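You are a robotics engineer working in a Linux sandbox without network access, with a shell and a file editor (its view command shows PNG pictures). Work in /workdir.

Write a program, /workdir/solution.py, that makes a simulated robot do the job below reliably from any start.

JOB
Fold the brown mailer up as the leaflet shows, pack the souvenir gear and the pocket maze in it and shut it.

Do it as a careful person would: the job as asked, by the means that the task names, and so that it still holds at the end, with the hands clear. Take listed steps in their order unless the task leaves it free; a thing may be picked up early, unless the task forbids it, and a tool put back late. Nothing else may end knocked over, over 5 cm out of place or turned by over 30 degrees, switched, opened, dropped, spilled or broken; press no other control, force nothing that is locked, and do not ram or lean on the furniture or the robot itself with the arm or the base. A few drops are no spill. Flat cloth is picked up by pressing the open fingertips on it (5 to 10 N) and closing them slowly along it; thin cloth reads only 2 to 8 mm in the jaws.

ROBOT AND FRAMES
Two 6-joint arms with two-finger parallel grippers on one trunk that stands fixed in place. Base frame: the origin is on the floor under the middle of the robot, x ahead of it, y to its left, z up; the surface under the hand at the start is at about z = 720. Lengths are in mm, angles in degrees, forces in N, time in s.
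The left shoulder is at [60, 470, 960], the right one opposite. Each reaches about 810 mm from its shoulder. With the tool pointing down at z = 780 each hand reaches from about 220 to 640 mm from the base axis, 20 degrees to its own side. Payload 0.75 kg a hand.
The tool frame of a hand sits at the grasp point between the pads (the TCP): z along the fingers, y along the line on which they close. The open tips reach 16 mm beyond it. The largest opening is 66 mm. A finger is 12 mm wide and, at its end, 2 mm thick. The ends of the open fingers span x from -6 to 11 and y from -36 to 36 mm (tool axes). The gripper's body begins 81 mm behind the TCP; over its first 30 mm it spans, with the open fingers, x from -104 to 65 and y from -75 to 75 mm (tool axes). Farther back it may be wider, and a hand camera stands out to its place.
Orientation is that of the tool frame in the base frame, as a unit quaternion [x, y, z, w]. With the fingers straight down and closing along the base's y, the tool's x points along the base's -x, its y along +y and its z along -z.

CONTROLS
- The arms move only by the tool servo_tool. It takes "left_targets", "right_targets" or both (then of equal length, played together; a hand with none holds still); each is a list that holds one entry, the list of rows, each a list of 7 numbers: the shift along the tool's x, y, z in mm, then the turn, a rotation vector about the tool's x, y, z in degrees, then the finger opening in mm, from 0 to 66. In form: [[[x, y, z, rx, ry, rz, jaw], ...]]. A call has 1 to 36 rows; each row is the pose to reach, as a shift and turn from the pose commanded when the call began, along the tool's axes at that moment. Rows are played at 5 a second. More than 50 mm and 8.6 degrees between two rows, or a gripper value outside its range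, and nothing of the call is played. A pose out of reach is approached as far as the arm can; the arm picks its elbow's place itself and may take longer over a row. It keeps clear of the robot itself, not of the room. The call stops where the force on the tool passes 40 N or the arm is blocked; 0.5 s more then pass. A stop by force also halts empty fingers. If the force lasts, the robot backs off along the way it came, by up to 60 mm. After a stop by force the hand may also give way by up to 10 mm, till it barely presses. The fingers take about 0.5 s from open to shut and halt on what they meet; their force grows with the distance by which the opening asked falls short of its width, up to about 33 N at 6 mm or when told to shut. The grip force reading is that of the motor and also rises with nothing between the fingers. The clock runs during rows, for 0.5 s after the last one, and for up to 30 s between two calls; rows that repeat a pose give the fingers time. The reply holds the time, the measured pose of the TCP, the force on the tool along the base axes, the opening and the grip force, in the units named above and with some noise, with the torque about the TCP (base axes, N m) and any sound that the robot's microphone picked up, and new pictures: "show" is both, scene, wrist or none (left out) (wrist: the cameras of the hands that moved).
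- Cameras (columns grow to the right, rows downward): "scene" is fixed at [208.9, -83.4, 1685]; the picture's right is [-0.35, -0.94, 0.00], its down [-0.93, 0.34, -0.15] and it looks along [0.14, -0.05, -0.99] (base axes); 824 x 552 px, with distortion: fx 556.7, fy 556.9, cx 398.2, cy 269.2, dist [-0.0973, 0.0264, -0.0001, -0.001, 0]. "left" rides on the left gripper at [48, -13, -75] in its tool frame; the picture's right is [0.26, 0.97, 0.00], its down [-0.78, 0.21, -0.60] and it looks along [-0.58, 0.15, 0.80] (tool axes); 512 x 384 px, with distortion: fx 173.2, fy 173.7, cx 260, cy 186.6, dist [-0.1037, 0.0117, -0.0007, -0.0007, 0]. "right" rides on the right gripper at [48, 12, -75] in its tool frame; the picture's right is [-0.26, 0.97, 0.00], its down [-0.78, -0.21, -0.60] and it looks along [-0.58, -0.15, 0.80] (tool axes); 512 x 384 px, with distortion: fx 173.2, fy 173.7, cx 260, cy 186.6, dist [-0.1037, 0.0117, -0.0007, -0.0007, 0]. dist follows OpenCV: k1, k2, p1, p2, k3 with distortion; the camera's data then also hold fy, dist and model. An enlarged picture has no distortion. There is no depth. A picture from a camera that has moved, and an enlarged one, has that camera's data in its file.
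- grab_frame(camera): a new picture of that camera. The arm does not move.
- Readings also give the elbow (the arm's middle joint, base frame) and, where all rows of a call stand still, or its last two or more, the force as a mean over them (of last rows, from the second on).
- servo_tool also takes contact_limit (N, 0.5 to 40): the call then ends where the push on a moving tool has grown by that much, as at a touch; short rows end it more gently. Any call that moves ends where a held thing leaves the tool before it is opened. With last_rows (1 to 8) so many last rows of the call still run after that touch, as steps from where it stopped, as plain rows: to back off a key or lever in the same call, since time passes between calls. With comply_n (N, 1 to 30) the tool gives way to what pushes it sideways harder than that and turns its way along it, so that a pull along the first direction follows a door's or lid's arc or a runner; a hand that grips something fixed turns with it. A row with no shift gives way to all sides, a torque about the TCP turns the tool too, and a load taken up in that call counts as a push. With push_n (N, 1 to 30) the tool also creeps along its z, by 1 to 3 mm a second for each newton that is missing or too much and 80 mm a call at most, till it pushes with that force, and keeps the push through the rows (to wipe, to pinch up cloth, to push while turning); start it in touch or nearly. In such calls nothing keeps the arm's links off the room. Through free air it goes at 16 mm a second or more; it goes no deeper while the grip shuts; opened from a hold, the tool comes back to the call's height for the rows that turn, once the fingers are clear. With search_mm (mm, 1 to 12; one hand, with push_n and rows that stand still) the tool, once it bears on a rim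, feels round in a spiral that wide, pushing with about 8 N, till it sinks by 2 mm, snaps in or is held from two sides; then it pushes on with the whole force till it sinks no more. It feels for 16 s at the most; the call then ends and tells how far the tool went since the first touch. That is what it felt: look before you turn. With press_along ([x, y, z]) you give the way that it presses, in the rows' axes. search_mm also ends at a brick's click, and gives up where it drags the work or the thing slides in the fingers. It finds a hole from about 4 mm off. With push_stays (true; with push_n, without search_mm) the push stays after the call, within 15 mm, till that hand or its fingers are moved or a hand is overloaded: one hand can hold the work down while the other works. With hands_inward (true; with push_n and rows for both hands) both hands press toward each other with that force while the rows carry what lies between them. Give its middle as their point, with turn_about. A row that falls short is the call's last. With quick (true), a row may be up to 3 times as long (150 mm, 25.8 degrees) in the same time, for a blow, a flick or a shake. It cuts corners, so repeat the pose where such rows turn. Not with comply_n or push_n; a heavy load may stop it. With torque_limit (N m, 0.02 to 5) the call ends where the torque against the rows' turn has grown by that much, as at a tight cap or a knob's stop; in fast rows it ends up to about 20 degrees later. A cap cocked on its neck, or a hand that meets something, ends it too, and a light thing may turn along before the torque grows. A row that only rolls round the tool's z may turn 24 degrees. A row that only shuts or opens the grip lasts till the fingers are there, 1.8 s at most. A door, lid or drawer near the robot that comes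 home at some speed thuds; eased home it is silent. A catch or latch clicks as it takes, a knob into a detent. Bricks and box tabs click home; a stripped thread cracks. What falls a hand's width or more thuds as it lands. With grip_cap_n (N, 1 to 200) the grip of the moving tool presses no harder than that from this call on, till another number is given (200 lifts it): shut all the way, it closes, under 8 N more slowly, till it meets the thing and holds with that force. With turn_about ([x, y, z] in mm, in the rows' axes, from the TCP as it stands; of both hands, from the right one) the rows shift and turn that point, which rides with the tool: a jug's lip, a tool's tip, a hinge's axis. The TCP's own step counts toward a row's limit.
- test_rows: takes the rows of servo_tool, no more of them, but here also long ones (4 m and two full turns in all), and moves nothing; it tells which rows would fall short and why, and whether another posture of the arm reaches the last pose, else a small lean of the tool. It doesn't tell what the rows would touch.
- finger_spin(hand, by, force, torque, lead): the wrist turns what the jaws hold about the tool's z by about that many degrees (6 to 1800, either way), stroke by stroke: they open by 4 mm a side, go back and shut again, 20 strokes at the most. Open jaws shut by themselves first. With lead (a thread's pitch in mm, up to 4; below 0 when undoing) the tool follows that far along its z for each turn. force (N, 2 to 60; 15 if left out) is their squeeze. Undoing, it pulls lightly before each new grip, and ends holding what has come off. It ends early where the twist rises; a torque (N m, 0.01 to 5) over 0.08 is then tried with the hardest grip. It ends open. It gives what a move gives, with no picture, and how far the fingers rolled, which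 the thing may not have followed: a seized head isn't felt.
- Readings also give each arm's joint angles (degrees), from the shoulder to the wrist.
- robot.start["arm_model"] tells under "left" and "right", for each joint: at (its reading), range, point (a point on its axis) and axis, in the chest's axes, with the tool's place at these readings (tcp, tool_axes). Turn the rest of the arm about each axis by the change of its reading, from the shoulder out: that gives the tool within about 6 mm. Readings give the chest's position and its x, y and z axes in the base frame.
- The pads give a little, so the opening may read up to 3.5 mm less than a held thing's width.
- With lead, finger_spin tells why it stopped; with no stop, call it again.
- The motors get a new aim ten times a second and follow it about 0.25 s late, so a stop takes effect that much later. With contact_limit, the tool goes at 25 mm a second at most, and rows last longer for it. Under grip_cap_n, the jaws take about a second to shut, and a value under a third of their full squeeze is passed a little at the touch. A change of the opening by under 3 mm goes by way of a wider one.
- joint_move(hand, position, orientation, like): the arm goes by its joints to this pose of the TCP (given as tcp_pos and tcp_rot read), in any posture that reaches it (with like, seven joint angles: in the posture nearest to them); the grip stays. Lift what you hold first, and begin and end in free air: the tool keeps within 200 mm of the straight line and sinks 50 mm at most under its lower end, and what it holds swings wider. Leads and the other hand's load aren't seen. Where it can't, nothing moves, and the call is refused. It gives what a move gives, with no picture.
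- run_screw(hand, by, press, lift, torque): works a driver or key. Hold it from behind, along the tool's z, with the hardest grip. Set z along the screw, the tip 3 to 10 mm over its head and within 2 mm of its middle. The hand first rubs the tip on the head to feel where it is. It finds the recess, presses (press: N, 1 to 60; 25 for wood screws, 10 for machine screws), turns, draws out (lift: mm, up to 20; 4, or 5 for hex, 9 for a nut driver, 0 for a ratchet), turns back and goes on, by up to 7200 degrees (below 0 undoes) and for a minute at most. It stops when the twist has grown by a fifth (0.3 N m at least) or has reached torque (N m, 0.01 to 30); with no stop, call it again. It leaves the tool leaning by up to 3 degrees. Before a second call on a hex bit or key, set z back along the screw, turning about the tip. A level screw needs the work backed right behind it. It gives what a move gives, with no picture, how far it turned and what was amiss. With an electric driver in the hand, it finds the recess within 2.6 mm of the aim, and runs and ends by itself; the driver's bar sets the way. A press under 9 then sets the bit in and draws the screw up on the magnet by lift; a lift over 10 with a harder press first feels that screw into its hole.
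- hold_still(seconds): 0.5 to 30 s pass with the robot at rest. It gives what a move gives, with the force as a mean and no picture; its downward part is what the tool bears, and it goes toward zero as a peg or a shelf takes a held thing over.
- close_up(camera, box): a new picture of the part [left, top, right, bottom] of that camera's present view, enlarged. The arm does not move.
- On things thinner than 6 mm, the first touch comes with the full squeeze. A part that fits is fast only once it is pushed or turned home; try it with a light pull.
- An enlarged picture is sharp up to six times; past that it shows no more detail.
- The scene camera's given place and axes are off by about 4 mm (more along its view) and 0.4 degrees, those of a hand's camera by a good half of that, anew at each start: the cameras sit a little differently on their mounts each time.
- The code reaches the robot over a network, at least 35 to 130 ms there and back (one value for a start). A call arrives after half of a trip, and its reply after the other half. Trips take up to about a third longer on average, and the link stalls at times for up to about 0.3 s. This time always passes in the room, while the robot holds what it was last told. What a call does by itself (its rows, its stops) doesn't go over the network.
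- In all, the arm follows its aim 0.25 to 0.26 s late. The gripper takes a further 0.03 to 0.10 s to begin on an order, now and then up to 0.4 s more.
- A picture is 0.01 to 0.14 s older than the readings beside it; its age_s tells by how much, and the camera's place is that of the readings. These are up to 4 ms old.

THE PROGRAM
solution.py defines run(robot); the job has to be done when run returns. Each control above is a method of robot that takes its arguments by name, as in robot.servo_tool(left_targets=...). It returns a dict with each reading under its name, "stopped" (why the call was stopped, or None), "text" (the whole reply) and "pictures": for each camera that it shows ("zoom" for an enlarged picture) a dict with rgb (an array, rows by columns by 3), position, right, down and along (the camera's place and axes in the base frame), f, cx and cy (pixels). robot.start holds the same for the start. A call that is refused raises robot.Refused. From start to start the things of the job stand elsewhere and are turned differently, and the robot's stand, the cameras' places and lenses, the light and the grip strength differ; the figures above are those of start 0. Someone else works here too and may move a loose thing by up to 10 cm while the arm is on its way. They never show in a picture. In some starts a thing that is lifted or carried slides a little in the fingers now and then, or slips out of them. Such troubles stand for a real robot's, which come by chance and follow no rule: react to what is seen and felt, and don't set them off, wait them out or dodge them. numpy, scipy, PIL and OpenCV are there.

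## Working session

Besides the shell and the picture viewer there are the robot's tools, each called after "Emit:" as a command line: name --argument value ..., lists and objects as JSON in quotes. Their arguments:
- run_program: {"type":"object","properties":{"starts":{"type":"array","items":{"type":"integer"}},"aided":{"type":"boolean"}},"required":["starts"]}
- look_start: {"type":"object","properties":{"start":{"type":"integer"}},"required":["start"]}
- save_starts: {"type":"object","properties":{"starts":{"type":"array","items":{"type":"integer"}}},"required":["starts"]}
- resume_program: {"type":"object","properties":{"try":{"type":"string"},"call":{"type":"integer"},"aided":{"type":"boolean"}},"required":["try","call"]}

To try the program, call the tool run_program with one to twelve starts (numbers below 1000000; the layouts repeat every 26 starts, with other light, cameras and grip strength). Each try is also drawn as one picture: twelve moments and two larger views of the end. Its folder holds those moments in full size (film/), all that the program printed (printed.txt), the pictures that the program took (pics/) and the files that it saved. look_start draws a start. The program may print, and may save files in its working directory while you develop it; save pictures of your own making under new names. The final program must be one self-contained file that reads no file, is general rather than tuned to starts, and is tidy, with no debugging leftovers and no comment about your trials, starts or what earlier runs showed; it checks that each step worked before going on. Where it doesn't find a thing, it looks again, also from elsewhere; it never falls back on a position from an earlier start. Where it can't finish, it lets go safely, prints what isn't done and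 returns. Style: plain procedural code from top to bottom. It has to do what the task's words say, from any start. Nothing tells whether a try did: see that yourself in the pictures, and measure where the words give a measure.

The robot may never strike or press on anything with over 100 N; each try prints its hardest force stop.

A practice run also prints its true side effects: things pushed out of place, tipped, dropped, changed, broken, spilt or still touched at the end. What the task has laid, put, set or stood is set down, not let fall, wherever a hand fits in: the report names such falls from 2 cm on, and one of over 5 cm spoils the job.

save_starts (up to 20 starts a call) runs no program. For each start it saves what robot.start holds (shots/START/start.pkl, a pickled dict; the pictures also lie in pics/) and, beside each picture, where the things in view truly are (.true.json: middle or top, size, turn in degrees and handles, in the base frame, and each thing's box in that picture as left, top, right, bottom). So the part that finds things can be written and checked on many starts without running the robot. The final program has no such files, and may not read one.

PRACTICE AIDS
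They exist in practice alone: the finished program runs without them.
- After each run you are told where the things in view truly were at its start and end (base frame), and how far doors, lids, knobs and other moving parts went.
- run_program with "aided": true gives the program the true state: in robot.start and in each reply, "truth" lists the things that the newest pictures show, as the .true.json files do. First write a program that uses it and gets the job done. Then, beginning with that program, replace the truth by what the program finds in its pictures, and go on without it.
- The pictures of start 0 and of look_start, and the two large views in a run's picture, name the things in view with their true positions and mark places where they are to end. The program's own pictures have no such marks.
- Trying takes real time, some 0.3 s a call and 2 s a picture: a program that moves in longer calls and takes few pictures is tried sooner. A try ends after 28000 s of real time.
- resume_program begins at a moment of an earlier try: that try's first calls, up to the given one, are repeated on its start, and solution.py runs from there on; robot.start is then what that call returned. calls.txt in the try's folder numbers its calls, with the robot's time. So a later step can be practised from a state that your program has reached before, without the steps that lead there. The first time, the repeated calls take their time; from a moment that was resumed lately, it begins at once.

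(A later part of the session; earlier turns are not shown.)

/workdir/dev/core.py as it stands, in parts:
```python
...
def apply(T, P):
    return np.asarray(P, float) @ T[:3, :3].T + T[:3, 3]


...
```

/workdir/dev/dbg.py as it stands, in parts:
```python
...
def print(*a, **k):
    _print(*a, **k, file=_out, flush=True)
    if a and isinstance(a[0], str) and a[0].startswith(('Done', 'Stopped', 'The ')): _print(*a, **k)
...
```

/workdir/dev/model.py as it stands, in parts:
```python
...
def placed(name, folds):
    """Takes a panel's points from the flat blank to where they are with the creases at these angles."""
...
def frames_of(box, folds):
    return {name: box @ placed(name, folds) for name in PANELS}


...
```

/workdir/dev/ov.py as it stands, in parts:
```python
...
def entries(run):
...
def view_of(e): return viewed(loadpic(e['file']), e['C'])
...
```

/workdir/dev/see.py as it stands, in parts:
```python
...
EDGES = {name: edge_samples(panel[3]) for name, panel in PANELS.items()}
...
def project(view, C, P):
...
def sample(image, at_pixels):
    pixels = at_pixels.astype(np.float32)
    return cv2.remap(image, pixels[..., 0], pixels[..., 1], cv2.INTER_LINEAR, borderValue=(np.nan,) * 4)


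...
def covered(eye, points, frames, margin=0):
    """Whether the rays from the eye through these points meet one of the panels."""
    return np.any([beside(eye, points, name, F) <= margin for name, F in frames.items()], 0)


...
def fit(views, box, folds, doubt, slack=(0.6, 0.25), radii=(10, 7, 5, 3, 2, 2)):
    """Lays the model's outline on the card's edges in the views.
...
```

```bash
cd /workdir; cat dev/see.py dev/cal.py dev/dbg.py; cat dev/ov.py dev/mk.sh dev/sm.sh dev/pr.sh
```

```text
# ---------------------------------------------------------------- seeing the mailer

def edge_samples(outline):
    """Points along a panel's outline, each with the way the edge runs and the way out of the panel."""
    corners = np.array(outline, float)
    hand = np.sign(cv2.contourArea(corners.astype(np.float32), oriented=True))
    rows = []
    for a, b in zip(corners, np.roll(corners, -1, 0)):
        n = int(np.linalg.norm(b - a) / 4)
        way = unit(b - a)
        rows += [[[*(a + (b - a) * (i + 0.5) / n), 0], [*way, 0], [hand * way[1], -hand * way[0], 0]] for i in range(n)]
    return np.array(rows)


EDGES = {name: edge_samples(panel[3]) for name, panel in PANELS.items()}


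def camera_pose(picture):
    return pose(picture["position"], np.stack([picture["right"], picture["down"], picture["along"]], 1))


def project(view, C, P):
    d = (P - C[:3, 3]) @ C[:3, :3]
    x, y = d[..., 0] / np.maximum(d[..., 2], 1e-3), d[..., 1] / np.maximum(d[..., 2], 1e-3)
    k1, k2, p1, p2, k3 = view["dist"]
    r = np.minimum(x * x + y * y, 7)
    g = 1 + k1 * r + k2 * r * r + k3 * r ** 3
    x, y = x * g + 2 * p1 * x * y + p2 * (r + 2 * x * x), y * g + p1 * (r + 2 * y * y) + 2 * p2 * x * y
    return np.clip(np.stack([view["cx"] + view["f"] * x, view["cy"] + view["fy"] * y], -1), -9999, 9999)


def sample(image, at_pixels):
    pixels = at_pixels.astype(np.float32)
    return cv2.remap(image, pixels[..., 0], pixels[..., 1], cv2.INTER_LINEAR, borderValue=(np.nan,) * 4)


def table_grid(step):
    x, y = np.meshgrid(np.arange(150.0, 720, step), np.arange(-420.0, 400, step), indexing="ij")
    return np.stack([x, y, np.full_like(x, TABLE)], -1)


def viewed(picture, C):
    """A picture with its camera's place and with how much each pixel looks like card, gear or maze."""
    view = {"f": picture["f"], "fy": picture.get("fy", picture["f"]), "cx": picture["cx"], "cy": picture["cy"],
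            "dist": picture.get("dist", [0] * 5), "C": C}
    view["rgb"] = picture["rgb"]  #D
    rgb = picture["rgb"].astype(np.float32)
    light = cv2.blur(rgb.mean(2), (5, 5))
    dark = light < 0.27 * np.percentile(light, 85)
    table = sample(cv2.blur(rgb, (3, 3)), project(view, C, table_grid(10)[9:42, 26:])).reshape(-1, 3) + 5
    table = table[table.mean(1) > 0.4 * np.percentile(light, 85)]
    if len(table) > 20:
        warmth = table[:, 0] / table[:, 2]
        table = table[warmth < np.percentile(warmth, 8) + 0.08]
        rgb /= np.clip(np.median(table / table.mean(1)[:, None], 0), 0.88, 1.12).astype(np.float32)
    red, green, blue = np.moveaxis(rgb, 2, 0)
    view["souvenir gear"] = ((green - red) / (green + 25) > 0.11) & (green > blue) & (light > 20)
    view["pocket maze"] = (red - green - np.abs(green - blue)) / (red + 25) > 0.14
    hidden = cv2.dilate(cv2.erode(dark.astype(np.uint8), np.ones((3, 3))), np.ones((11, 11)))
    hidden |= cv2.dilate((view["souvenir gear"] | view["pocket maze"]).astype(np.uint8), np.ones((5, 5)))
    view["tan"] = np.where(hidden, np.nan, cv2.GaussianBlur(red - blue, (0, 0), 0.7))
    view["card"] = np.where(hidden, np.nan, cv2.GaussianBlur(np.clip((red - blue) / (light + 20) * 5.5, 0, 1), (0, 0), 1.5))
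    return view


def beside(eye, points, name, F, face=CARD / 2):
    """How far from a panel the rays from the eye through these points pass, in its plane."""
    start, ways = apply(inv(F), eye), (points - eye) @ F[:3, :3]
    far = (face - start[2]) / np.where(ways[:, 2] == 0, 1e-9, ways[:, 2])
    cells = np.clip(np.round(start[:2] + far[:, None] * ways[:, :2] + 300), 0, 599).astype(int)
    return np.where(far > 0, BESIDE[name][cells[:, 1], cells[:, 0]], 99)


def covered(eye, points, frames, margin=0):
    """Whether the rays from the eye through these points meet one of the panels."""
    return np.any([beside(eye, points, name, F) <= margin for name, F in frames.items()], 0)


def silhouette(view, C, frames):
    """The samples of the mailer's outline in a view: their panels' points, and in the room a step of one pixel outward."""
    eye, own, places, steps = C[:3, 3], {}, [], []
    faces = {name: CARD * (apply(inv(F), eye)[2] > CARD / 2) for name, F in frames.items()}
    for name, F in frames.items():
        own[name] = EDGES[name][:, 0] + [0, 0, faces[name]]
        P = apply(F, own[name])
        across = np.cross(EDGES[name][:, 1] @ F[:3, :3].T, P - eye)
        across /= np.linalg.norm(across, axis=1)[:, None]
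        outward = (across * (EDGES[name][:, 2] @ F[:3, :3].T)).sum(1)
        places.append(P)
        steps.append(across * (np.sign(outward) * (np.abs(outward) > 0.15) * np.abs((P - eye) @ C[:3, 2]) / view["f"])[:, None])
    places, steps = np.vstack(places), np.vstack(steps)
    owners = np.repeat(list(own), [len(p) for p in own.values()])
    pixels = project(view, C, places)
    keep = steps.any(1) & (pixels > 4).all(1) & (pixels < np.array(view["tan"].shape[::-1]) - 5).all(1)
    for n in (3, 7):
        keep[keep] = ~covered(eye, (places + n * steps)[keep], frames)
    for name, F in frames.items():
        keep[keep] = (owners[keep] == name) | (beside(eye, (places + 0.5 * steps)[keep], name, F, faces[name]) > 0)
    return {name: points[keep[owners == name]] for name, points in own.items()}, places[keep], steps[keep]


def fit(views, box, folds, doubt, slack=(0.6, 0.25), radii=(10, 7, 5, 3, 2, 2)):
    """Lays the model's outline on the card's edges in the views.

    doubt tells how far the place, the turn and each named crease may be off, slack the same for the cameras.
    Returns the box's pose, the folds, the cameras, the share of the outline that was found, and the information matrix.
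    """
    names = [name for name in doubt if name in PANELS]
    sigma = np.r_[doubt["place"], doubt["place"], doubt["turn"], [doubt[name] for name in names], np.tile(np.repeat(slack, 3), len(views))]

    def state(x):
        cameras = [view["C"] @ nudge(c) for view, c in zip(views, x[3 + len(names):].reshape(-1, 6))]
        return box @ pose([x[0], x[1], 0], rz(x[2])), {**folds, **{n: folds.get(n, 0) + d for n, d in zip(names, x[3:])}}, cameras

    def pixels(x, owns):
        B, angles, cameras = state(x)
        frames = frames_of(B, angles)
        return np.vstack([project(view, C, np.vstack([apply(frames[name], P) for name, P in own.items()]))
                          for view, C, own in zip(views, cameras, owns)])

    x = np.zeros(len(sigma))
    for radius in radii:
        B, angles, cameras = state(x)
        owns, normals, profiles = [], [], []
        along = np.arange(-radius, radius + 0.01, 0.25)
        for view, C in zip(views, cameras):
            own, places, steps = silhouette(view, C, frames_of(B, angles))
            owns.append(own)
            if len(places):
                uv = project(view, C, places)
                way = project(view, C, places + steps) - uv
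                normals.append(way / np.linalg.norm(way, axis=1)[:, None])
                line = uv[:, None] + normals[-1][:, None] * along[:, None]
                profiles.append(sample(view["tan"], line - 0.6 * normals[-1][:, None]) - sample(view["tan"], line + 0.6 * normals[-1][:, None]))
        if not profiles:
            return box, folds, cameras, 0.0, None
        normal, profile = np.vstack(normals), np.vstack(profiles)
        clear = np.isfinite(profile[:, np.abs(along) <= 2]).all(1)
        profile = np.nan_to_num(profile)
        best = (profile * (1 - 0.4 * (along / radius) ** 2)).argmax(1)
        found = clear & (profile.max(1) > 4) & (best > 0) & (best < len(along) - 1)
        here = pixels(x, owns)
        J = np.stack([((pixels(x + 0.01 * e, owns) - here) * normal).sum(1) / 0.01 for e in np.eye(len(x))], 1)
        step = np.zeros(len(x))
        for spread in (radius, radius / 2, radius / 3, radius / 4, radius / 4):
            weight = found / (1 + ((along[best] - J @ step) / spread) ** 2) / 0.7 ** 2
            H = (J.T * weight) @ J + np.diag(sigma ** -2.0)
            step = np.linalg.solve(H, (J.T * weight) @ along[best] - x / sigma ** 2)
        x += step
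    good = found & (np.abs(along[best] - J @ step) < 1.0)
    return *state(x), good.sum() / max(clear.sum(), 40), H


def search(views, box, folds, reach, twist):
    """The mailer's pose, within this reach and twist, at which it covers the most card and leaves the least beside it."""
    frames = frames_of(np.eye(4), folds)
    inside = np.vstack([apply(F, (EDGES[name][::7, 0] * 0.7 + EDGES[name][:, 0].mean(0) * 0.3)) for name, F in frames.items()])
    for stride in (12, 3):
        shifts = np.arange(-reach, reach + 1, stride)
        shifts = np.stack(np.meshgrid(shifts, shifts, [0]), -1).reshape(-1, 1, 3)
        turns = np.arange(-twist, twist + 0.1, stride / 2.5)
        score = np.zeros((len(turns), len(shifts)))
        for view in views:
            _, rim, steps = silhouette(view, view["C"], frames_of(box, folds))
            outside = apply(inv(box), rim + 12 * steps / np.linalg.norm(steps, axis=1)[:, None])[::3]
            for points, sign in ((inside, 1), (outside, -1)):
                for i, a in enumerate(turns if len(points) else []):
                    card = sample(view["card"], project(view, view["C"], apply(box @ pose([0, 0, 0], rz(a)), points) + shifts))
                    score[i] += sign * np.nan_to_num(card - 0.4).mean(1)
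        i, j = np.unravel_index(score.argmax(), score.shape)
        box, reach, twist = pose(shifts[j, 0]) @ box @ pose([0, 0, 0], rz(turns[i])), 12, 4.8
    return box


def note_unfolded(view, name, angles):
    """Notes a panel as lying at the first of these angles at which the view shows card standing out from the rest."""
    rim = EDGES[name][:, 0]
    inside = np.vstack([rim * f + rim.mean(0) * (1 - f) for f in (0.3, 0.55, 0.8)])
    for angle in angles:
        points = apply(S["box"] @ placed(name, {**S["folds"], name: angle}), inside)
        card = sample(view["card"], project(view, view["C"], points[None]))[0]
        card = card[np.isfinite(card) & ~covered(view["C"][:3, 3], points, frames_of(S["box"], S["folds"]), 7)]
        print("  probe", name, angle, len(card), "%.2f" % card.mean() if len(card) else "")  #D
        if len(card) > 24 and card.mean() > 0.7:
            S["folds"][name] = angle
            return


def spot(view, name, near=None):
    """The middle of the gear or the maze where the view shows it whole, else None."""
    pixels = project(view, view["C"], table_grid(1)[:, :720] + [0, 0, 9])
    mask = (sample(view[name].astype(np.float32), pixels) > 0.5).astype(np.uint8)
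    best = None
    for outline in cv2.findContours(cv2.morphologyEx(mask, cv2.MORPH_CLOSE, np.ones((5, 5))), cv2.RETR_EXTERNAL, cv2.CHAIN_APPROX_SIMPLE)[0]:
        (column, row), sides, _ = cv2.minAreaRect(outline)
        hull = cv2.moments(cv2.convexHull(outline))
        if min(sides) > 49 and max(sides) < 115 and hull["m00"] > 1950:
            middle = np.array([hull["m01"] / hull["m00"] + 150, hull["m10"] / hull["m00"] - 420])
            if best is None or (near is not None and np.linalg.norm(middle - near) < np.linalg.norm(best - near)):
                best = middle
    return best


# ---------------------------------------------------------------- calibrating the arms on the flat blank

DOWN = axes([0, 0, -1], [0, 1, 0])
SIGHTS = ((40, 130, 840, 10, 0, 0), (70, 60, 810, 35, 0, -70), (110, 40, 830, 5, -20, -80),
          (60, 20, 800, 45, -10, 10), (30, 90, 810, 40, 10, 80), (90, 110, 830, 10, -15, 70))


def rough_view(camera):
    picture = call("grab_frame", camera=camera)["pictures"][camera]
    return viewed(picture, camera_pose(picture))


def straightened(view, box):
    """The view with its camera turned by some degrees so that the blank's outline lies on the card's edge."""
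    _, rim, steps = silhouette(view, view["C"], frames_of(box, {}))
    if not len(rim):
        return view
    tries = [view["C"] @ nudge([0, 0, 0, a, b, c]) for a in range(-7, 8) for b in range(-7, 8) for c in range(-4, 5, 2)]
    both = np.stack([rim - 3 * steps, rim + 3 * steps])
    return {**view, "C": max(tries, key=lambda C: np.nansum(-np.diff(sample(view["card"], project(view, C, both)), axis=0)))}


def sight(view):
    """The camera's place over the blank and how sure that is; None if the blank is not made out."""
    for reach in (0, 60):
        box = search([view], S["box"], {}, reach, 12) if reach else S["box"]
        _, _, (C,), share, H = fit([straightened(view, box)], box, {}, {"place": 1e-3, "turn": 1e-3}, (15, 5), (10, 8, 6, 4, 3, 2, 2))
        print(round(share, 2), end=" ")  #D
        if share > 0.78:
            S["box"] = pose([*(view["C"][:2, 3] - C[:2, 3]), 0]) @ box
            spread = np.linalg.inv(H[3:, 3:]) + np.diag([0.15] * 3 + [0.04] * 3) ** 2
            return inv(box) @ C, np.linalg.cholesky(np.linalg.inv(spread)).T
    return None


def sight_blank(h):
    """For several postures: the joints, the camera's mount, the camera's place over the blank, and how sure that is."""
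    side, sights = SIDE[h], []
    for x, y, z, tilt, pitch, spin in SIGHTS:
        T = pose([S["box"][0, 3] + x, S["box"][1, 3] - side * y, z], rx(side * tilt) @ ry(pitch) @ DOWN @ rz(side * spin))
        for _ in range(40):
            if solve(h, T) is None or solve(h, T)[2] < 45:
                T[1, 3] -= side * 10
        swing(h, T, jaw=66, rest=1)
        learn(h, 0.4)
        view = rough_view(h)
        seen = sight(view)
        if seen:
            sights.append((joints(h), inv(reading(h)) @ view["C"], *seen))
    swing(h, pose([300, -330 * side, 900], DOWN))
    return sights


def calibrate():
    """Finds the joints' offsets, the cameras' mounts and the blank's pose that agree with all sights."""
    sights = {h: sight_blank(h) for h in HANDS}
    if min(len(sights[h]) for h in HANDS) < 4:
        return False
    sigma = np.r_[[0.7, 0.3, 0.3, 3, 1.5, 2.5, 2, 2, 2, 0.25, 0.25, 0.25] * 2, 20, 20, 5]

    def parts(x):
        offsets = {h: x[12 * i:12 * i + 6] for i, h in enumerate(HANDS)}
        mounts = {h: sights[h][0][1] @ nudge(x[12 * i + 6:12 * i + 12]) for i, h in enumerate(HANDS)}
        return offsets, mounts, S["box"] @ pose([x[24], x[25], 0], rz(x[26]))

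    def misses(x):
        offsets, mounts, box = parts(x)
        rows = [x / sigma]
        for h in HANDS:
            for q, _, C, weight in sights[h]:
                D = inv(box @ C) @ forward(h, q + offsets[h]) @ mounts[h]
                rows.append(weight @ np.r_[D[:3, 3], rotvec(D[:3, :3])])
        return np.concatenate(rows)

    best = least_squares(misses, np.zeros(27), method="lm")
    print("calib", np.sqrt(np.mean(best.fun[27:] ** 2)), best.x, parts(best.x)[2][:2, 3])  #D
    if np.sqrt(np.mean(best.fun[27:] ** 2)) > 3.5:
        return False
    S["offset"], S["mount"], S["box"] = parts(best.x)
    S["aim"] = {h: tool(h) for h in HANDS}
    return True


def get_bearings():
    """Finds the blank roughly in the hands' first pictures, else from other places, and calibrates the arms on it."""
    views = [viewed(picture, camera_pose(picture)) for h, picture in S["robot"].start["pictures"].items() if h in HANDS]
    for places in ((), ((320, 60, 1000),), ((280, 160, 980), (400, -20, 960))):
        for h in HANDS:
            jump(h, pose([300, -380 * SIDE[h], 950], DOWN))
        for h in HANDS:
            for x, y, z in places:
                swing(h, pose([x, -y * SIDE[h], z], DOWN), rest=1)
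                views.append(rough_view(h))
                swing(h, pose([300, -380 * SIDE[h], 950], DOWN))
        S["box"], views = search(views, pose([340, 60, TABLE], rz(-90)), {}, 204, 72), []
        if calibrate():
            return
    raise Failed("the flat mailer was not found")


def snapshot(h):
    picture = call("grab_frame", camera=h)["pictures"][h]
    log(h)  #D
    return viewed(picture, tool(h) @ S["mount"][h])


def observe(h, doubts=(), options=({},)):
    """Updates the mailer's pose and the doubted creases from the hand's camera, trying each option for the creases.

    Returns the view, or None if the mailer is not made out in it.
    """
    views, doubt = [snapshot(h)], {"place": 8, "turn": 3, **dict(doubts)}
    guesses = [{**S["folds"], **option} for option in options]
    fits = [fit(views, S["box"], folds, doubt) for folds in guesses]
    if max(f[3] for f in fits) < 0.7:
        fits += [fit(views, search(views, S["box"], folds, 120, 34), folds, doubt) for folds in guesses]
    box, folds, _, share, _ = max(fits, key=lambda f: f[3])
    dbg_fit(h, box, folds, [f[3] for f in fits], doubt)  #D
    if share < 0.55:
        return None
    S["box"], S["folds"] = box, folds
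    return views[0]


import pickle, os
np.set_printoptions(precision=1, suppress=True, linewidth=200)
_call = call
_print = print
_out = open('dbg.txt', 'w')
def print(*a, **k):
    _print(*a, **k, file=_out, flush=True)
    if a and isinstance(a[0], str) and a[0].startswith(('Done', 'Stopped', 'The ')): _print(*a, **k)
def call(name, **args):
    r = _call(name, **args); S['n'] = S.get('n', 0) + 1
    if 'truth' in r:
        S.setdefault('true', {}).update({t['name'].replace('brown mailer ', ''): t for t in r['truth']})
        S.setdefault('all', {}).update({t['name'].replace('brown mailer ', ''): dict(t, n=S['n']) for t in r['truth']})
    if r.get('text') and any(k in r['text'] for k in ('click', 'thud', 'short', 'reach', 'heard', 'sound')): print('TEXT', S['n'], [l for l in r['text'].split('\n') if any(k in l for k in ('click', 'thud', 'short', 'reach', 'heard', 'sound'))])
    return r
LOG = []
def log(h):
    import sys, copy
    f = sys._getframe(2); names = []
    while f and len(names) < 4: names.append(f.f_code.co_name + ':%d' % f.f_lineno); f = f.f_back
    LOG.append(dict(n=S['n'], h=h, C=tool(h) @ S['mount'][h], box=S['box'].copy(), folds=dict(S['folds']), where=names, truth=copy.deepcopy(S.get('all', {})), T={k: tool(k) for k in HANDS}))
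def mark(tag):
    pickle.dump(LOG, open('log.pkl', 'wb'))
    tr()
    print('MARK', tag, 'call', S['n'], 't', S['now']['time'])
    pickle.dump({k: v for k, v in S.items() if k not in ('robot', 'reply')}, open(f"state_{S['n']}.pkl", 'wb'))
def restore(robot, run, n):
    import glob
    S.update(pickle.load(open(glob.glob(f'/workdir/runs/{run}*/state_{n}.pkl')[0], 'rb'))); S['robot'] = robot
    S['load'] = {h: (l[0] * np.ones(3), l[1]) for h, l in S['load'].items()}
def err(h, tag='', off=(2.5, 0, 16)):
    M = inv(S['box']); A = M @ tool(h); B = M @ S['aim'][h]; off = np.array(off) * [1, SIDE[h], 1]
    print(tag, h[0], 'tip', apply(A, off), 'err', apply(A, off) - apply(B, off), 'rot', rotvec(A[:3, :3] @ B[:3, :3].T), 'F', M[:3, :3] @ S['now'][h + '_contact_force'], 'w', S['now'][h + '_grip_width'], S['now'][h + '_grip_force'])
def truth(tag='', cams=('scene',)):
    S['true'] = {}
    for cam in cams: call('grab_frame', camera=cam)
    tr(tag)
def tr(tag=''):
    d = S.get('true', {}); m = d.get('brown mailer', {})
    print(tag, 'TRUTH', m.get('centre'), m.get('yaw'), m.get('tilt'), ' '.join(''.join(w[0] for w in k.split()) + '=%.1f' % v['now'] for k, v in sorted(d.items()) if 'now' in v and abs(v['now']) > 2 and not any(m in k for m in S.get('mute', '#').split(','))))
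    S['seen'] = {k: d[k].get('centre') for k in ('souvenir gear', 'pocket maze') if k in d}
    S['true'] = {}
def st(h, tag):
    tr('%s j%.1f g%.1f F%s' % (tag, S['now'][h + '_grip_width'], S['now'][h + '_grip_force'], S['box'][:3, :3].T @ S['now'][h + '_contact_force']))
def dbg_fit(h, box, folds, share, doubt):
    D = inv(S['box']) @ box
    print('  fit', h, ' '.join('%.2f' % x for x in share), box[:2, 3], '%.1f' % np.degrees(np.arctan2(box[1, 0], box[0, 0])), 'moved', D[:2, 3], ' '.join(''.join(w[0] for w in k.split()) + '=%.1f' % folds[k] for k in doubt if k in PANELS))
"""offline helpers: import the solution of the present build, load logged snapshots"""
import sys, pickle, glob, json, os, types
import numpy as np, cv2
src=''.join(open('/workdir/dev/'+f).read() for f in 'core.py model.py see.py cal.py act.py fold.py box.py main.py'.split())
src='\n'.join(l for l in src.split('\n') if not l.rstrip().endswith('#D') or 'view["rgb"]' in l)
exec(src)
from u import loadpic, tile
np.set_printoptions(precision=2, suppress=True, linewidth=200)
def entries(run):
    d=glob.glob('/workdir/runs/'+run)[0]
    L=pickle.load(open(d+'/log.pkl','rb'))
    grabs=[int(l.split()[0]) for l in open(d+'/calls.txt') if 'grab_frame' in l or 'close_up' in l]
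    files=sorted((f for f in glob.glob(f'{d}/pics/*.png') if not os.path.basename(f).startswith('000')), key=lambda f:int(os.path.basename(f).split('_')[0]))
    for e in L:
        e['file']=files[grabs.index(e['n'])]; assert e['h'] in os.path.basename(e['file']), e['file']
        e['by']=[w.split(':')[0] for w in e['where']]; e['run']=os.path.basename(d)
    return L
def view_of(e): return viewed(loadpic(e['file']), e['C'])
def draw(view, box, folds, C=None, scale=2, colour=(255,255,0), im=None):
    C=view['C'] if C is None else C
    if im is None: im=cv2.resize(view['rgb'][:,:,::-1],None,fx=scale,fy=scale,interpolation=cv2.INTER_CUBIC)
    _,P,_=silhouette(view,C,frames_of(box,folds))
    for p in project(view,C,P): cv2.circle(im,(int((p[0]+.5)*scale),int((p[1]+.5)*scale)),1,colour,-1)
    return im
def save(ims,n): cv2.imwrite('/workdir/pics/a.png',tile(ims,n))
cd /workdir/dev; cat core.py model.py see.py cal.py dbg.py act.py fold.py box.py "$@" > ../solution.py
for d in /workdir/runs/$1_start*; do echo "${d##*/}: $(awk '/^MARK/{printf "%s %d, ", substr($2,1,4), $NF-t; t=$NF}' $d/dbg.txt) $(grep -h '^Done\|^Stopped' $d/dbg.txt | cut -c1-60)"; grep -h "^stopped\|out of reach\|thud" $d/dbg.txt | sed 's/out of reach, approached as far as the arm can//' | cut -c1-130 | sed 's/^/      /'; done
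cat /workdir/runs/$1/dbg.txt | sed -E 's/ (lbe|lfe|liw|llw)=[-0-9.]+//g; s/TRUTH //; s/\.0,/,/g' | cut -c1-${2:-190}
```

```bash
cd /workdir; cat dev/fold.py; cp -r dev dev_bak4
```

```text
# ---------------------------------------------------------------- folding

FLAT_PLACE = pose([299, 110, TABLE], rz(-90))
WORK_PLACE = pose([372, 30, TABLE], rz(-90))


def fold(name):
    return S["folds"].get(name, 0.0)


def on(name, angle, point):
    """Where a point of a panel on the mailer's right half lies with its crease at this angle."""
    return apply(placed(name, {name: angle}), point)


def lies_at(h, goal):
    """Looks whether the mailer lies at this pose."""
    rest(OTHER[h])
    survey(h, {"back": 4} if fold("back") > 20 else {})
    distance, angle = gap(S["box"], goal)
    return distance < 10 and angle < 3.5


def stands(h, name, angle, least, others=()):
    """Looks whether a crease has come to about this angle, and lies beyond the least."""
    survey(h, {name: 11, **dict(others)}, [{name: angle}, {}])
    return fold(name) > least


def lay_out():
    park(glide(FLAT_PLACE))
    rest("right")
    survey("left")
    rest("left")
    riding = {name: apply(inv(S["box"]), [*place, TABLE]) for name, place in S["items"].items()
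              if room_beside(place, [S["box"]]) < 0}
    drag(FLAT_PLACE, ((125, 30), (125, -25), (55, 160), (60, -20)), 0)
    S["items"].update({name: apply(S["box"], place)[:2] for name, place in riding.items()})


def pry_wing():
    rest("right")
    pry("left", (69, 173), (1, 0), 58, 34)


def lift_back():
    """Forks under the raised wing and swings the back wall up, with the lid on it."""
    def fork(angle, u, r, tilt, under):
        return at("left", on("back", angle, [u, 52.4 + r, -under]), rx(angle / 2) @ lean(tilt), (2.5, -33, 16))

    swing("left", lifted(fork(0, 150, 118, 57, -5), 90), jaw=66)
    hover("left", lambda: fork(0, 150, 118, 57, -30), 66)
    T = at("right", [68, -31, CARD], lean(46, 2))
    press("right", pose([max(0, 13 - off_platform("right", T, 0)), 0, 0]) @ T, 24)
    move("left", fork(0, 145, 118, 57, -15))
    settle("left")
    move("left", [fork(0, 136, 118, 57, -3.5), fork(0, 100, 118, 57, -3.5), fork(6, 92, 115, 60, -2), fork(12, 82, 112, 62, 1),
                  fork(20, 72, 110, 66, 1)], step=6)
    move("left", [fork(a, 72, 110, np.interp(a, [20, 45], [66, 83]), 0) for a in np.r_[24:109:4, 104:55:-6]])
    move("left", lifted(S["aim"]["left"], 0, 100))
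    unpress("right")
    rest("right")


def centre():
    drag(WORK_PLACE, ((130, -10),), 30)


def pry_side(h):
    rest(OTHER[h])
    pry(h, (149, 0), (1, 0), 61.6, 35)


def pry_front():
    rest("right")
    pry("left", (50, -49.5), (0, -1), 62, 34)


def hold(h):
    press(h, at(h, [138, -5, CARD], lean(42)), 22)


def raise_front():
    """Leads the front wall's edge round with a pad, far enough for it to spring back to upright."""
    def pad(angle, inset=0.0):
        deep = np.interp(angle, [80, 100], [0, 9])
        R = rx(np.interp(angle, [70, 130], [8, 0])) @ lean(0, 0, -90)
        return at("left", on("front", angle, [50, -111.8 + deep + inset, 0]), R, (2.5, 33, 7 + deep))

    def beside():
        return pose(S["box"][:3, 1] * -7) @ pad(fold("front"))

    press("right", at("right", [66, 25, CARD], lean(42)), 24)
    swing("left", lifted(beside(), 60), jaw=66)
    hover("left", lambda: lifted(beside(), 25), 66, {"front": 3})
    first = fold("front")
    move("left", beside(), step=15)
    settle("left")
    move("left", pad(first, 5 * (first < 50)), step=3)
    st("left", "touch"); err("left")  #D
    play({"left": [pad(a, np.interp(a, [20, 50, 80], [6, 6, 0]) * (first < 50)) for a in np.arange(first + 2, 84, 3)]
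          + [pad(a) for a in range(86, 151, 4)]})
    st("left", "top")  #D
    call("hold_still", seconds=6)
    play({"left": [pad(a) for a in range(146, 75, -5)]})
    move("left", lifted(S["aim"]["left"], 50))
    unpress("right")
    rest("right")


def push_back(h, last, seconds):
    """Leads the lid, and with it the back wall, forward to this angle with the fingertips; past upright they work on the wall itself."""
    def rod(angle, u=66, off=3):
        yaw, tilt, spin = (np.interp(angle, [40, 70, 100, 148], v) for v in ([6, 16, 20, 0], [66, 60, 55, 45], [-30, 10, 45, 45]))
        return at(h, on("back", angle, [u, np.interp(angle, [95, 135], [155, 103]), -off]), rz(yaw) @ lean(tilt, 0, spin))

    first = fold("back")
    swing(h, lifted(rod(first, 165, 16), 60), jaw=0)
    move(h, [rod(first, 160, 16), rod(first, 66, 16)], step=14)
    play({h: [rod(a) for a in np.r_[first:last:3, last]]})
    if last > 135:
        err(h)  #D
        bear(h, 11)
    truth("top", ("scene", h)); err(h)  #D
    call("hold_still", seconds=seconds)
    S["load"][h] = (np.zeros(3), TIP)
    play({h: [rod(a) for a in np.arange(last - 4, 70, -4)]})
    move(h, rod(75, 165, 20))


def raise_back():
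    """Takes the back wall far enough over for it to spring back to upright."""
    hold("right")
    push_back("left", 153, 8)
    unpress("right")
    rest("right")
    S["folds"]["front"] -= 6


def fold_ear(h, end):
    """Leads an ear round with the fingertips, low down so that its wall stays up."""
    name, sign = f"{h} {end} ear", 1 if end == "back" else -1

    def tip(angle, off=0.0):
        F = placed(f"right {end} ear", {end: fold(end), f"right {end} ear": angle})
        place = apply(F, [125, sign * 66, -off - 2 - 4 * abs(F[1, 2])])
        if end == "front":
            return at(h, place, rz(np.interp(angle, [90, 140], [0, 8])) @ lean(45, 0, np.interp(angle, [90, 120], [0, 30])))
        return at(h, place, rz(np.interp(angle, [0, 60], [-5, -16])) @ lean(45, 0, np.interp(angle, [60, 110], [-35, 0])))

    first = fold(name)
    swing(h, lifted(tip(first, 14), 0, 90), jaw=0)
    move(h, tip(first, 14), step=15)
    learn(h)
    play({h: [tip(a) for a in np.arange(first - 8, 143, 4.5)]})
    st(h, "top")  #D
    call("hold_still", seconds=5)
    play({h: [tip(a) for a in range(136, 74, -7)]})
    move(h, lifted(S["aim"][h], 10, 70))
    S["folds"][name] = 82


def fold_ears(h):
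    survey(h, {"front": 3, "back": 3})
    hold(OTHER[h])
    for end in ("front", "back"):
        if fold(f"{h} {end} ear") < 70:
            fold_ear(h, end)
    unpress(OTHER[h])


def ears_in(h):
    view, names = survey(h, {"front": 4, "back": 4}), (f"{h} front ear", f"{h} back ear")
    for name in names:
        note_unfolded(view, name, (0, 30))
    return min(fold(name) for name in names) > 70
```

```bash
cd /workdir/dev; cat > q1.py <<'EOF'
from ov import *
import sys
def probe(view, box, folds, name, angle):
    rim = EDGES[name][:, 0]
    inside = np.vstack([rim * f + rim.mean(0) * (1 - f) for f in (0.3, 0.55, 0.8)])
    points = apply(box @ placed(name, {**folds, name: angle}), inside)
    card = sample(view["card"], project(view, view["C"], points[None]))[0]
    card = card[np.isfinite(card) & ~covered(view["C"][:3, 3], points, frames_of(box, folds), 7)]
    return '%d:%.2f'%(len(card), card.mean() if len(card) else -1)
for run in sys.argv[1:]:
    for e in entries(run):
        if 'side_closed' in e['by']:
            h=e['h']; v=view_of(e)
            parts = (f"{h} outer", f"{h} top", f"{h} inner", f"{h} front ear", f"{h} back ear")
            opts=[dict(zip(parts,a)) for a in ((89.5, 83, 96, 89.5, 89.5), (51, 50, 50, 82, 82), (36,0,15,82,82))]
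            fits=[fit([v], e['box'], {**e['folds'],**o}, {"place":8,"turn":3,"back":4}) for o in opts]
            tr={k:round(t['now']) for k,t in e['truth'].items() if 'now' in t and k.startswith(h) and ('outer' in k or 'top' in k or 'inner' in k)}
            b,f=fits[0][:2]
            print(e['run'][4:], e['n'], h, e['by'][3], ' '.join('%.2f'%f[3] for f in fits), list(tr.values()), [probe(v,b,f,f"{h} outer",a) for a in (25,35,45,55)])
EOF
python q1.py 070_start10 070_start0 070_start1 070_start7 070_start6 2>&1 | tail -60
```

```text
start10 409 right close_side 0.93 0.88 0.62 [16, 1, 51] ['43:0.86', '83:0.94', '88:1.00', '7:0.78']
start10 422 right close_side 0.90 0.74 0.90 [15, 1, 36] ['217:0.97', '210:0.99', '171:1.00', '7:0.38']
start10 431 right <lambda> 0.87 0.72 0.89 [15, 1, 33] ['217:0.92', '211:0.97', '171:1.00', '6:0.46']
start10 433 right close_side 0.85 0.68 0.85 [15, 1, 33] ['217:0.98', '210:0.99', '171:1.00', '6:0.38']
start10 446 right close_side 0.85 0.73 0.86 [15, 1, 36] ['217:0.98', '208:0.99', '174:1.00', '6:0.38']
start10 462 right <lambda> 0.73 0.67 0.62 [15, 1, 27] ['217:0.99', '215:1.00', '180:1.00', '57:0.98']
start10 473 right close_side 0.93 0.74 0.71 [15, 1, 25] ['215:0.99', '206:1.00', '166:1.00', '0:-1.00']
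start10 486 right close_side 0.93 0.74 0.71 [15, 1, 27] ['217:1.00', '205:1.00', '169:1.00', '0:-1.00']
start10 502 right <lambda> 0.65 0.66 0.64 [15, 1, 18] ['195:0.94', '180:0.93', '132:0.92', '0:-1.00']
start10 513 right close_side 0.90 0.72 0.70 [15, 1, 14] ['204:1.00', '193:1.00', '154:0.99', '16:1.00']
start10 526 right close_side 0.92 0.77 0.71 [15, 1, 18] ['217:1.00', '212:1.00', '172:0.99', '0:-1.00']
start10 542 right <lambda> 0.49 0.49 0.54 [15, 1, 19] ['217:0.97', '210:0.96', '174:0.95', '62:0.92']
start10 544 right <lambda> 0.71 0.67 0.57 [15, 1, 19] ['208:1.00', '204:1.00', '132:0.99', '9:0.61']
start0 382 right close_side 0.94 0.83 0.65 [16, 1, 50] ['119:0.91', '112:0.94', '156:1.00', '1:1.00']
start0 395 right close_side 0.92 0.73 0.91 [15, 1, 35] ['217:1.00', '215:1.00', '176:1.00', '1:0.54']
start0 404 right <lambda> 0.92 0.75 0.94 [15, 1, 35] ['217:1.00', '214:1.00', '177:1.00', '0:-1.00']
start0 406 right close_side 0.93 0.75 0.94 [15, 1, 35] ['217:1.00', '211:1.00', '174:1.00', '0:-1.00']
start0 419 right close_side 0.93 0.74 0.91 [15, 1, 35] ['217:1.00', '212:1.00', '171:1.00', '0:-1.00']
start0 435 right <lambda> 0.81 0.72 0.67 [15, 1, 23] ['217:1.00', '214:1.00', '178:1.00', '24:1.00']
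start0 446 right close_side 0.91 0.71 0.68 [14, 1, 20] ['210:1.00', '197:1.00', '156:0.99', '0:-1.00']
start0 459 right close_side 0.90 0.74 0.69 [14, 1, 23] ['217:1.00', '215:1.00', '176:1.00', '0:-1.00']
start0 468 right <lambda> 0.90 0.72 0.69 [14, 1, 23] ['217:1.00', '212:1.00', '171:1.00', '0:-1.00']
start0 470 right close_side 0.90 0.73 0.69 [14, 1, 23] ['217:1.00', '214:1.00', '174:1.00', '0:-1.00']
start0 483 right close_side 0.91 0.73 0.69 [14, 1, 23] ['217:1.00', '213:1.00', '176:0.99', '0:-1.00']
start0 499 right <lambda> 0.57 0.59 0.52 [14, 1, 20] ['208:0.99', '190:0.98', '158:0.97', '46:0.92']
start1 409 right close_side 0.94 0.86 0.69 [47, 1, 15] ['55:0.91', '89:0.97', '118:1.00', '7:0.74']
start1 436 right close_side 0.94 0.81 0.57 [90, 80, 100] ['161:0.02', '132:0.03', '64:0.02', '6:0.00']
start1 445 right <lambda> 0.96 0.80 0.59 [90, 83, 96] ['155:0.02', '130:0.02', '59:0.02', '6:0.00']
start1 460 left close_side 0.74 0.74 0.70 [15, 1, 43] ['217:0.93', '215:1.00', '178:1.00', '5:0.36']
start1 479 left close_side 0.93 0.66 0.58 [99, 80, 90] ['217:0.03', '215:0.05', '151:0.04', '4:0.03']
start1 488 left <lambda> 0.93 0.67 0.58 [98, 82, 90] ['217:0.03', '215:0.05', '151:0.04', '4:0.02']
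start7 340 right close_side 0.89 0.89 0.64 [16, 1, 48] ['43:0.86', '79:0.95', '82:1.00', '7:0.77']
start7 367 right close_side 0.96 0.79 0.55 [106, 74, 90] ['171:0.04', '134:0.06', '75:0.06', '5:0.00']
start7 376 right <lambda> 0.94 0.74 0.52 [98, 81, 90] ['173:0.04', '135:0.06', '73:0.05', '6:0.00']
start7 391 left close_side 0.76 0.76 0.70 [15, 1, 43] ['217:0.91', '215:1.00', '178:1.00', '7:0.59']
start7 410 left close_side 0.92 0.66 0.59 [99, 80, 90] ['217:0.04', '215:0.05', '178:0.06', '7:0.07']
start7 419 left <lambda> 0.91 0.63 0.58 [97, 83, 90] ['217:0.04', '215:0.05', '178:0.06', '7:0.06']
start6 353 right close_side 0.78 0.86 0.66 [16, 1, 50] ['112:0.85', '123:0.91', '165:0.95', '7:0.88']
start6 380 right close_side 0.96 0.74 0.57 [108, 71, 90] ['194:0.04', '180:0.06', '125:0.07', '6:0.00']
start6 389 right <lambda> 0.97 0.72 0.56 [101, 78, 90] ['191:0.04', '179:0.06', '121:0.07', '6:0.00']
start6 391 right close_side 0.96 0.70 0.56 [101, 78, 90] ['188:0.04', '179:0.07', '123:0.07', '5:0.00']
start6 404 right close_side 0.97 0.71 0.56 [104, 75, 90] ['190:0.04', '180:0.06', '123:0.06', '5:0.00']
start6 413 right <lambda> 0.95 0.71 0.55 [98, 82, 90] ['194:0.04', '180:0.07', '120:0.08', '7:0.00']
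start6 428 left close_side 0.77 0.78 0.71 [16, 1, 43] ['217:0.77', '215:0.98', '178:1.00', '5:0.53']
start6 447 left close_side 0.96 0.72 0.60 [99, 80, 90] ['217:0.03', '215:0.03', '151:0.02', '5:0.00']
start6 456 left <lambda> 0.96 0.67 0.62 [96, 83, 90] ['217:0.03', '215:0.03', '178:0.02', '5:0.00']
```

```bash
cd /workdir; sh dev/sm.sh 070
```

```text
070_start0: laid 210, cent 108, prie 133, wall 94, ears 124, rais 101, end 236,  Stopped: the right wall's tabs are not in their slots. Not d
      stopped: 216 stopped in row 24 (left hand): the force on the tool passed its limit at 40 N (the readings are from after the stop);
070_start1: laid 283, cent 106, prie 94, wall 95, ears 128, rais 103, clos 76, clos 80, pack 107, wing 173, crea 22, end 53,  Done.
      stopped: 632 stopped in row 5 (left hand): the held thing left the tool; the commanded pose is now the measured one
070_start10: laid 233, cent 100, prie 122, wall 93, ears 123, rais 102, end 272,  Stopped: the right wall's tabs are not in their slots. Not d
070_start12: laid 173, cent 138, prie 98, wall 97, ears 126, rais 104, clos 78, clos 82, pack 104, wing 178, crea 23, end 52,  Done.
070_start15: laid 205, cent 104, prie 120, wall 94, ears 126, rais 101, clos 78, clos 79, pack 100, wing 176, crea 22, end 53,  Done.
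070_start16: laid 198, cent 102, prie 117, wall 90, ears 123, rais 98, clos 74, clos 76, pack 102, wing 170, crea 22, end 50,  Done.
070_start25: laid 177, cent 100, prie 126, wall 92, ears 123, rais 101, clos 75, clos 79, pack 102, wing 170, crea 22, end 51,  Done.
070_start6: laid 190, cent 103, prie 92, wall 94, ears 123, rais 99, clos 114, clos 78, pack 100, wing 170, crea 22, end 52,  Done.
      stopped: 598 stopped in row 6 (left hand): the held thing left the tool; the commanded pose is now the measured one
070_start7: laid 161, cent 104, prie 95, wall 91, ears 124, rais 98, clos 75, clos 77, pack 106, wing 172, crea 22, end 51,  Done.
070_start9: laid 218, cent 103, prie 95, wall 93, ears 123, rais 101, clos 76, clos 78, pack 108, wing 172, crea 22, end 53,  Done.
```

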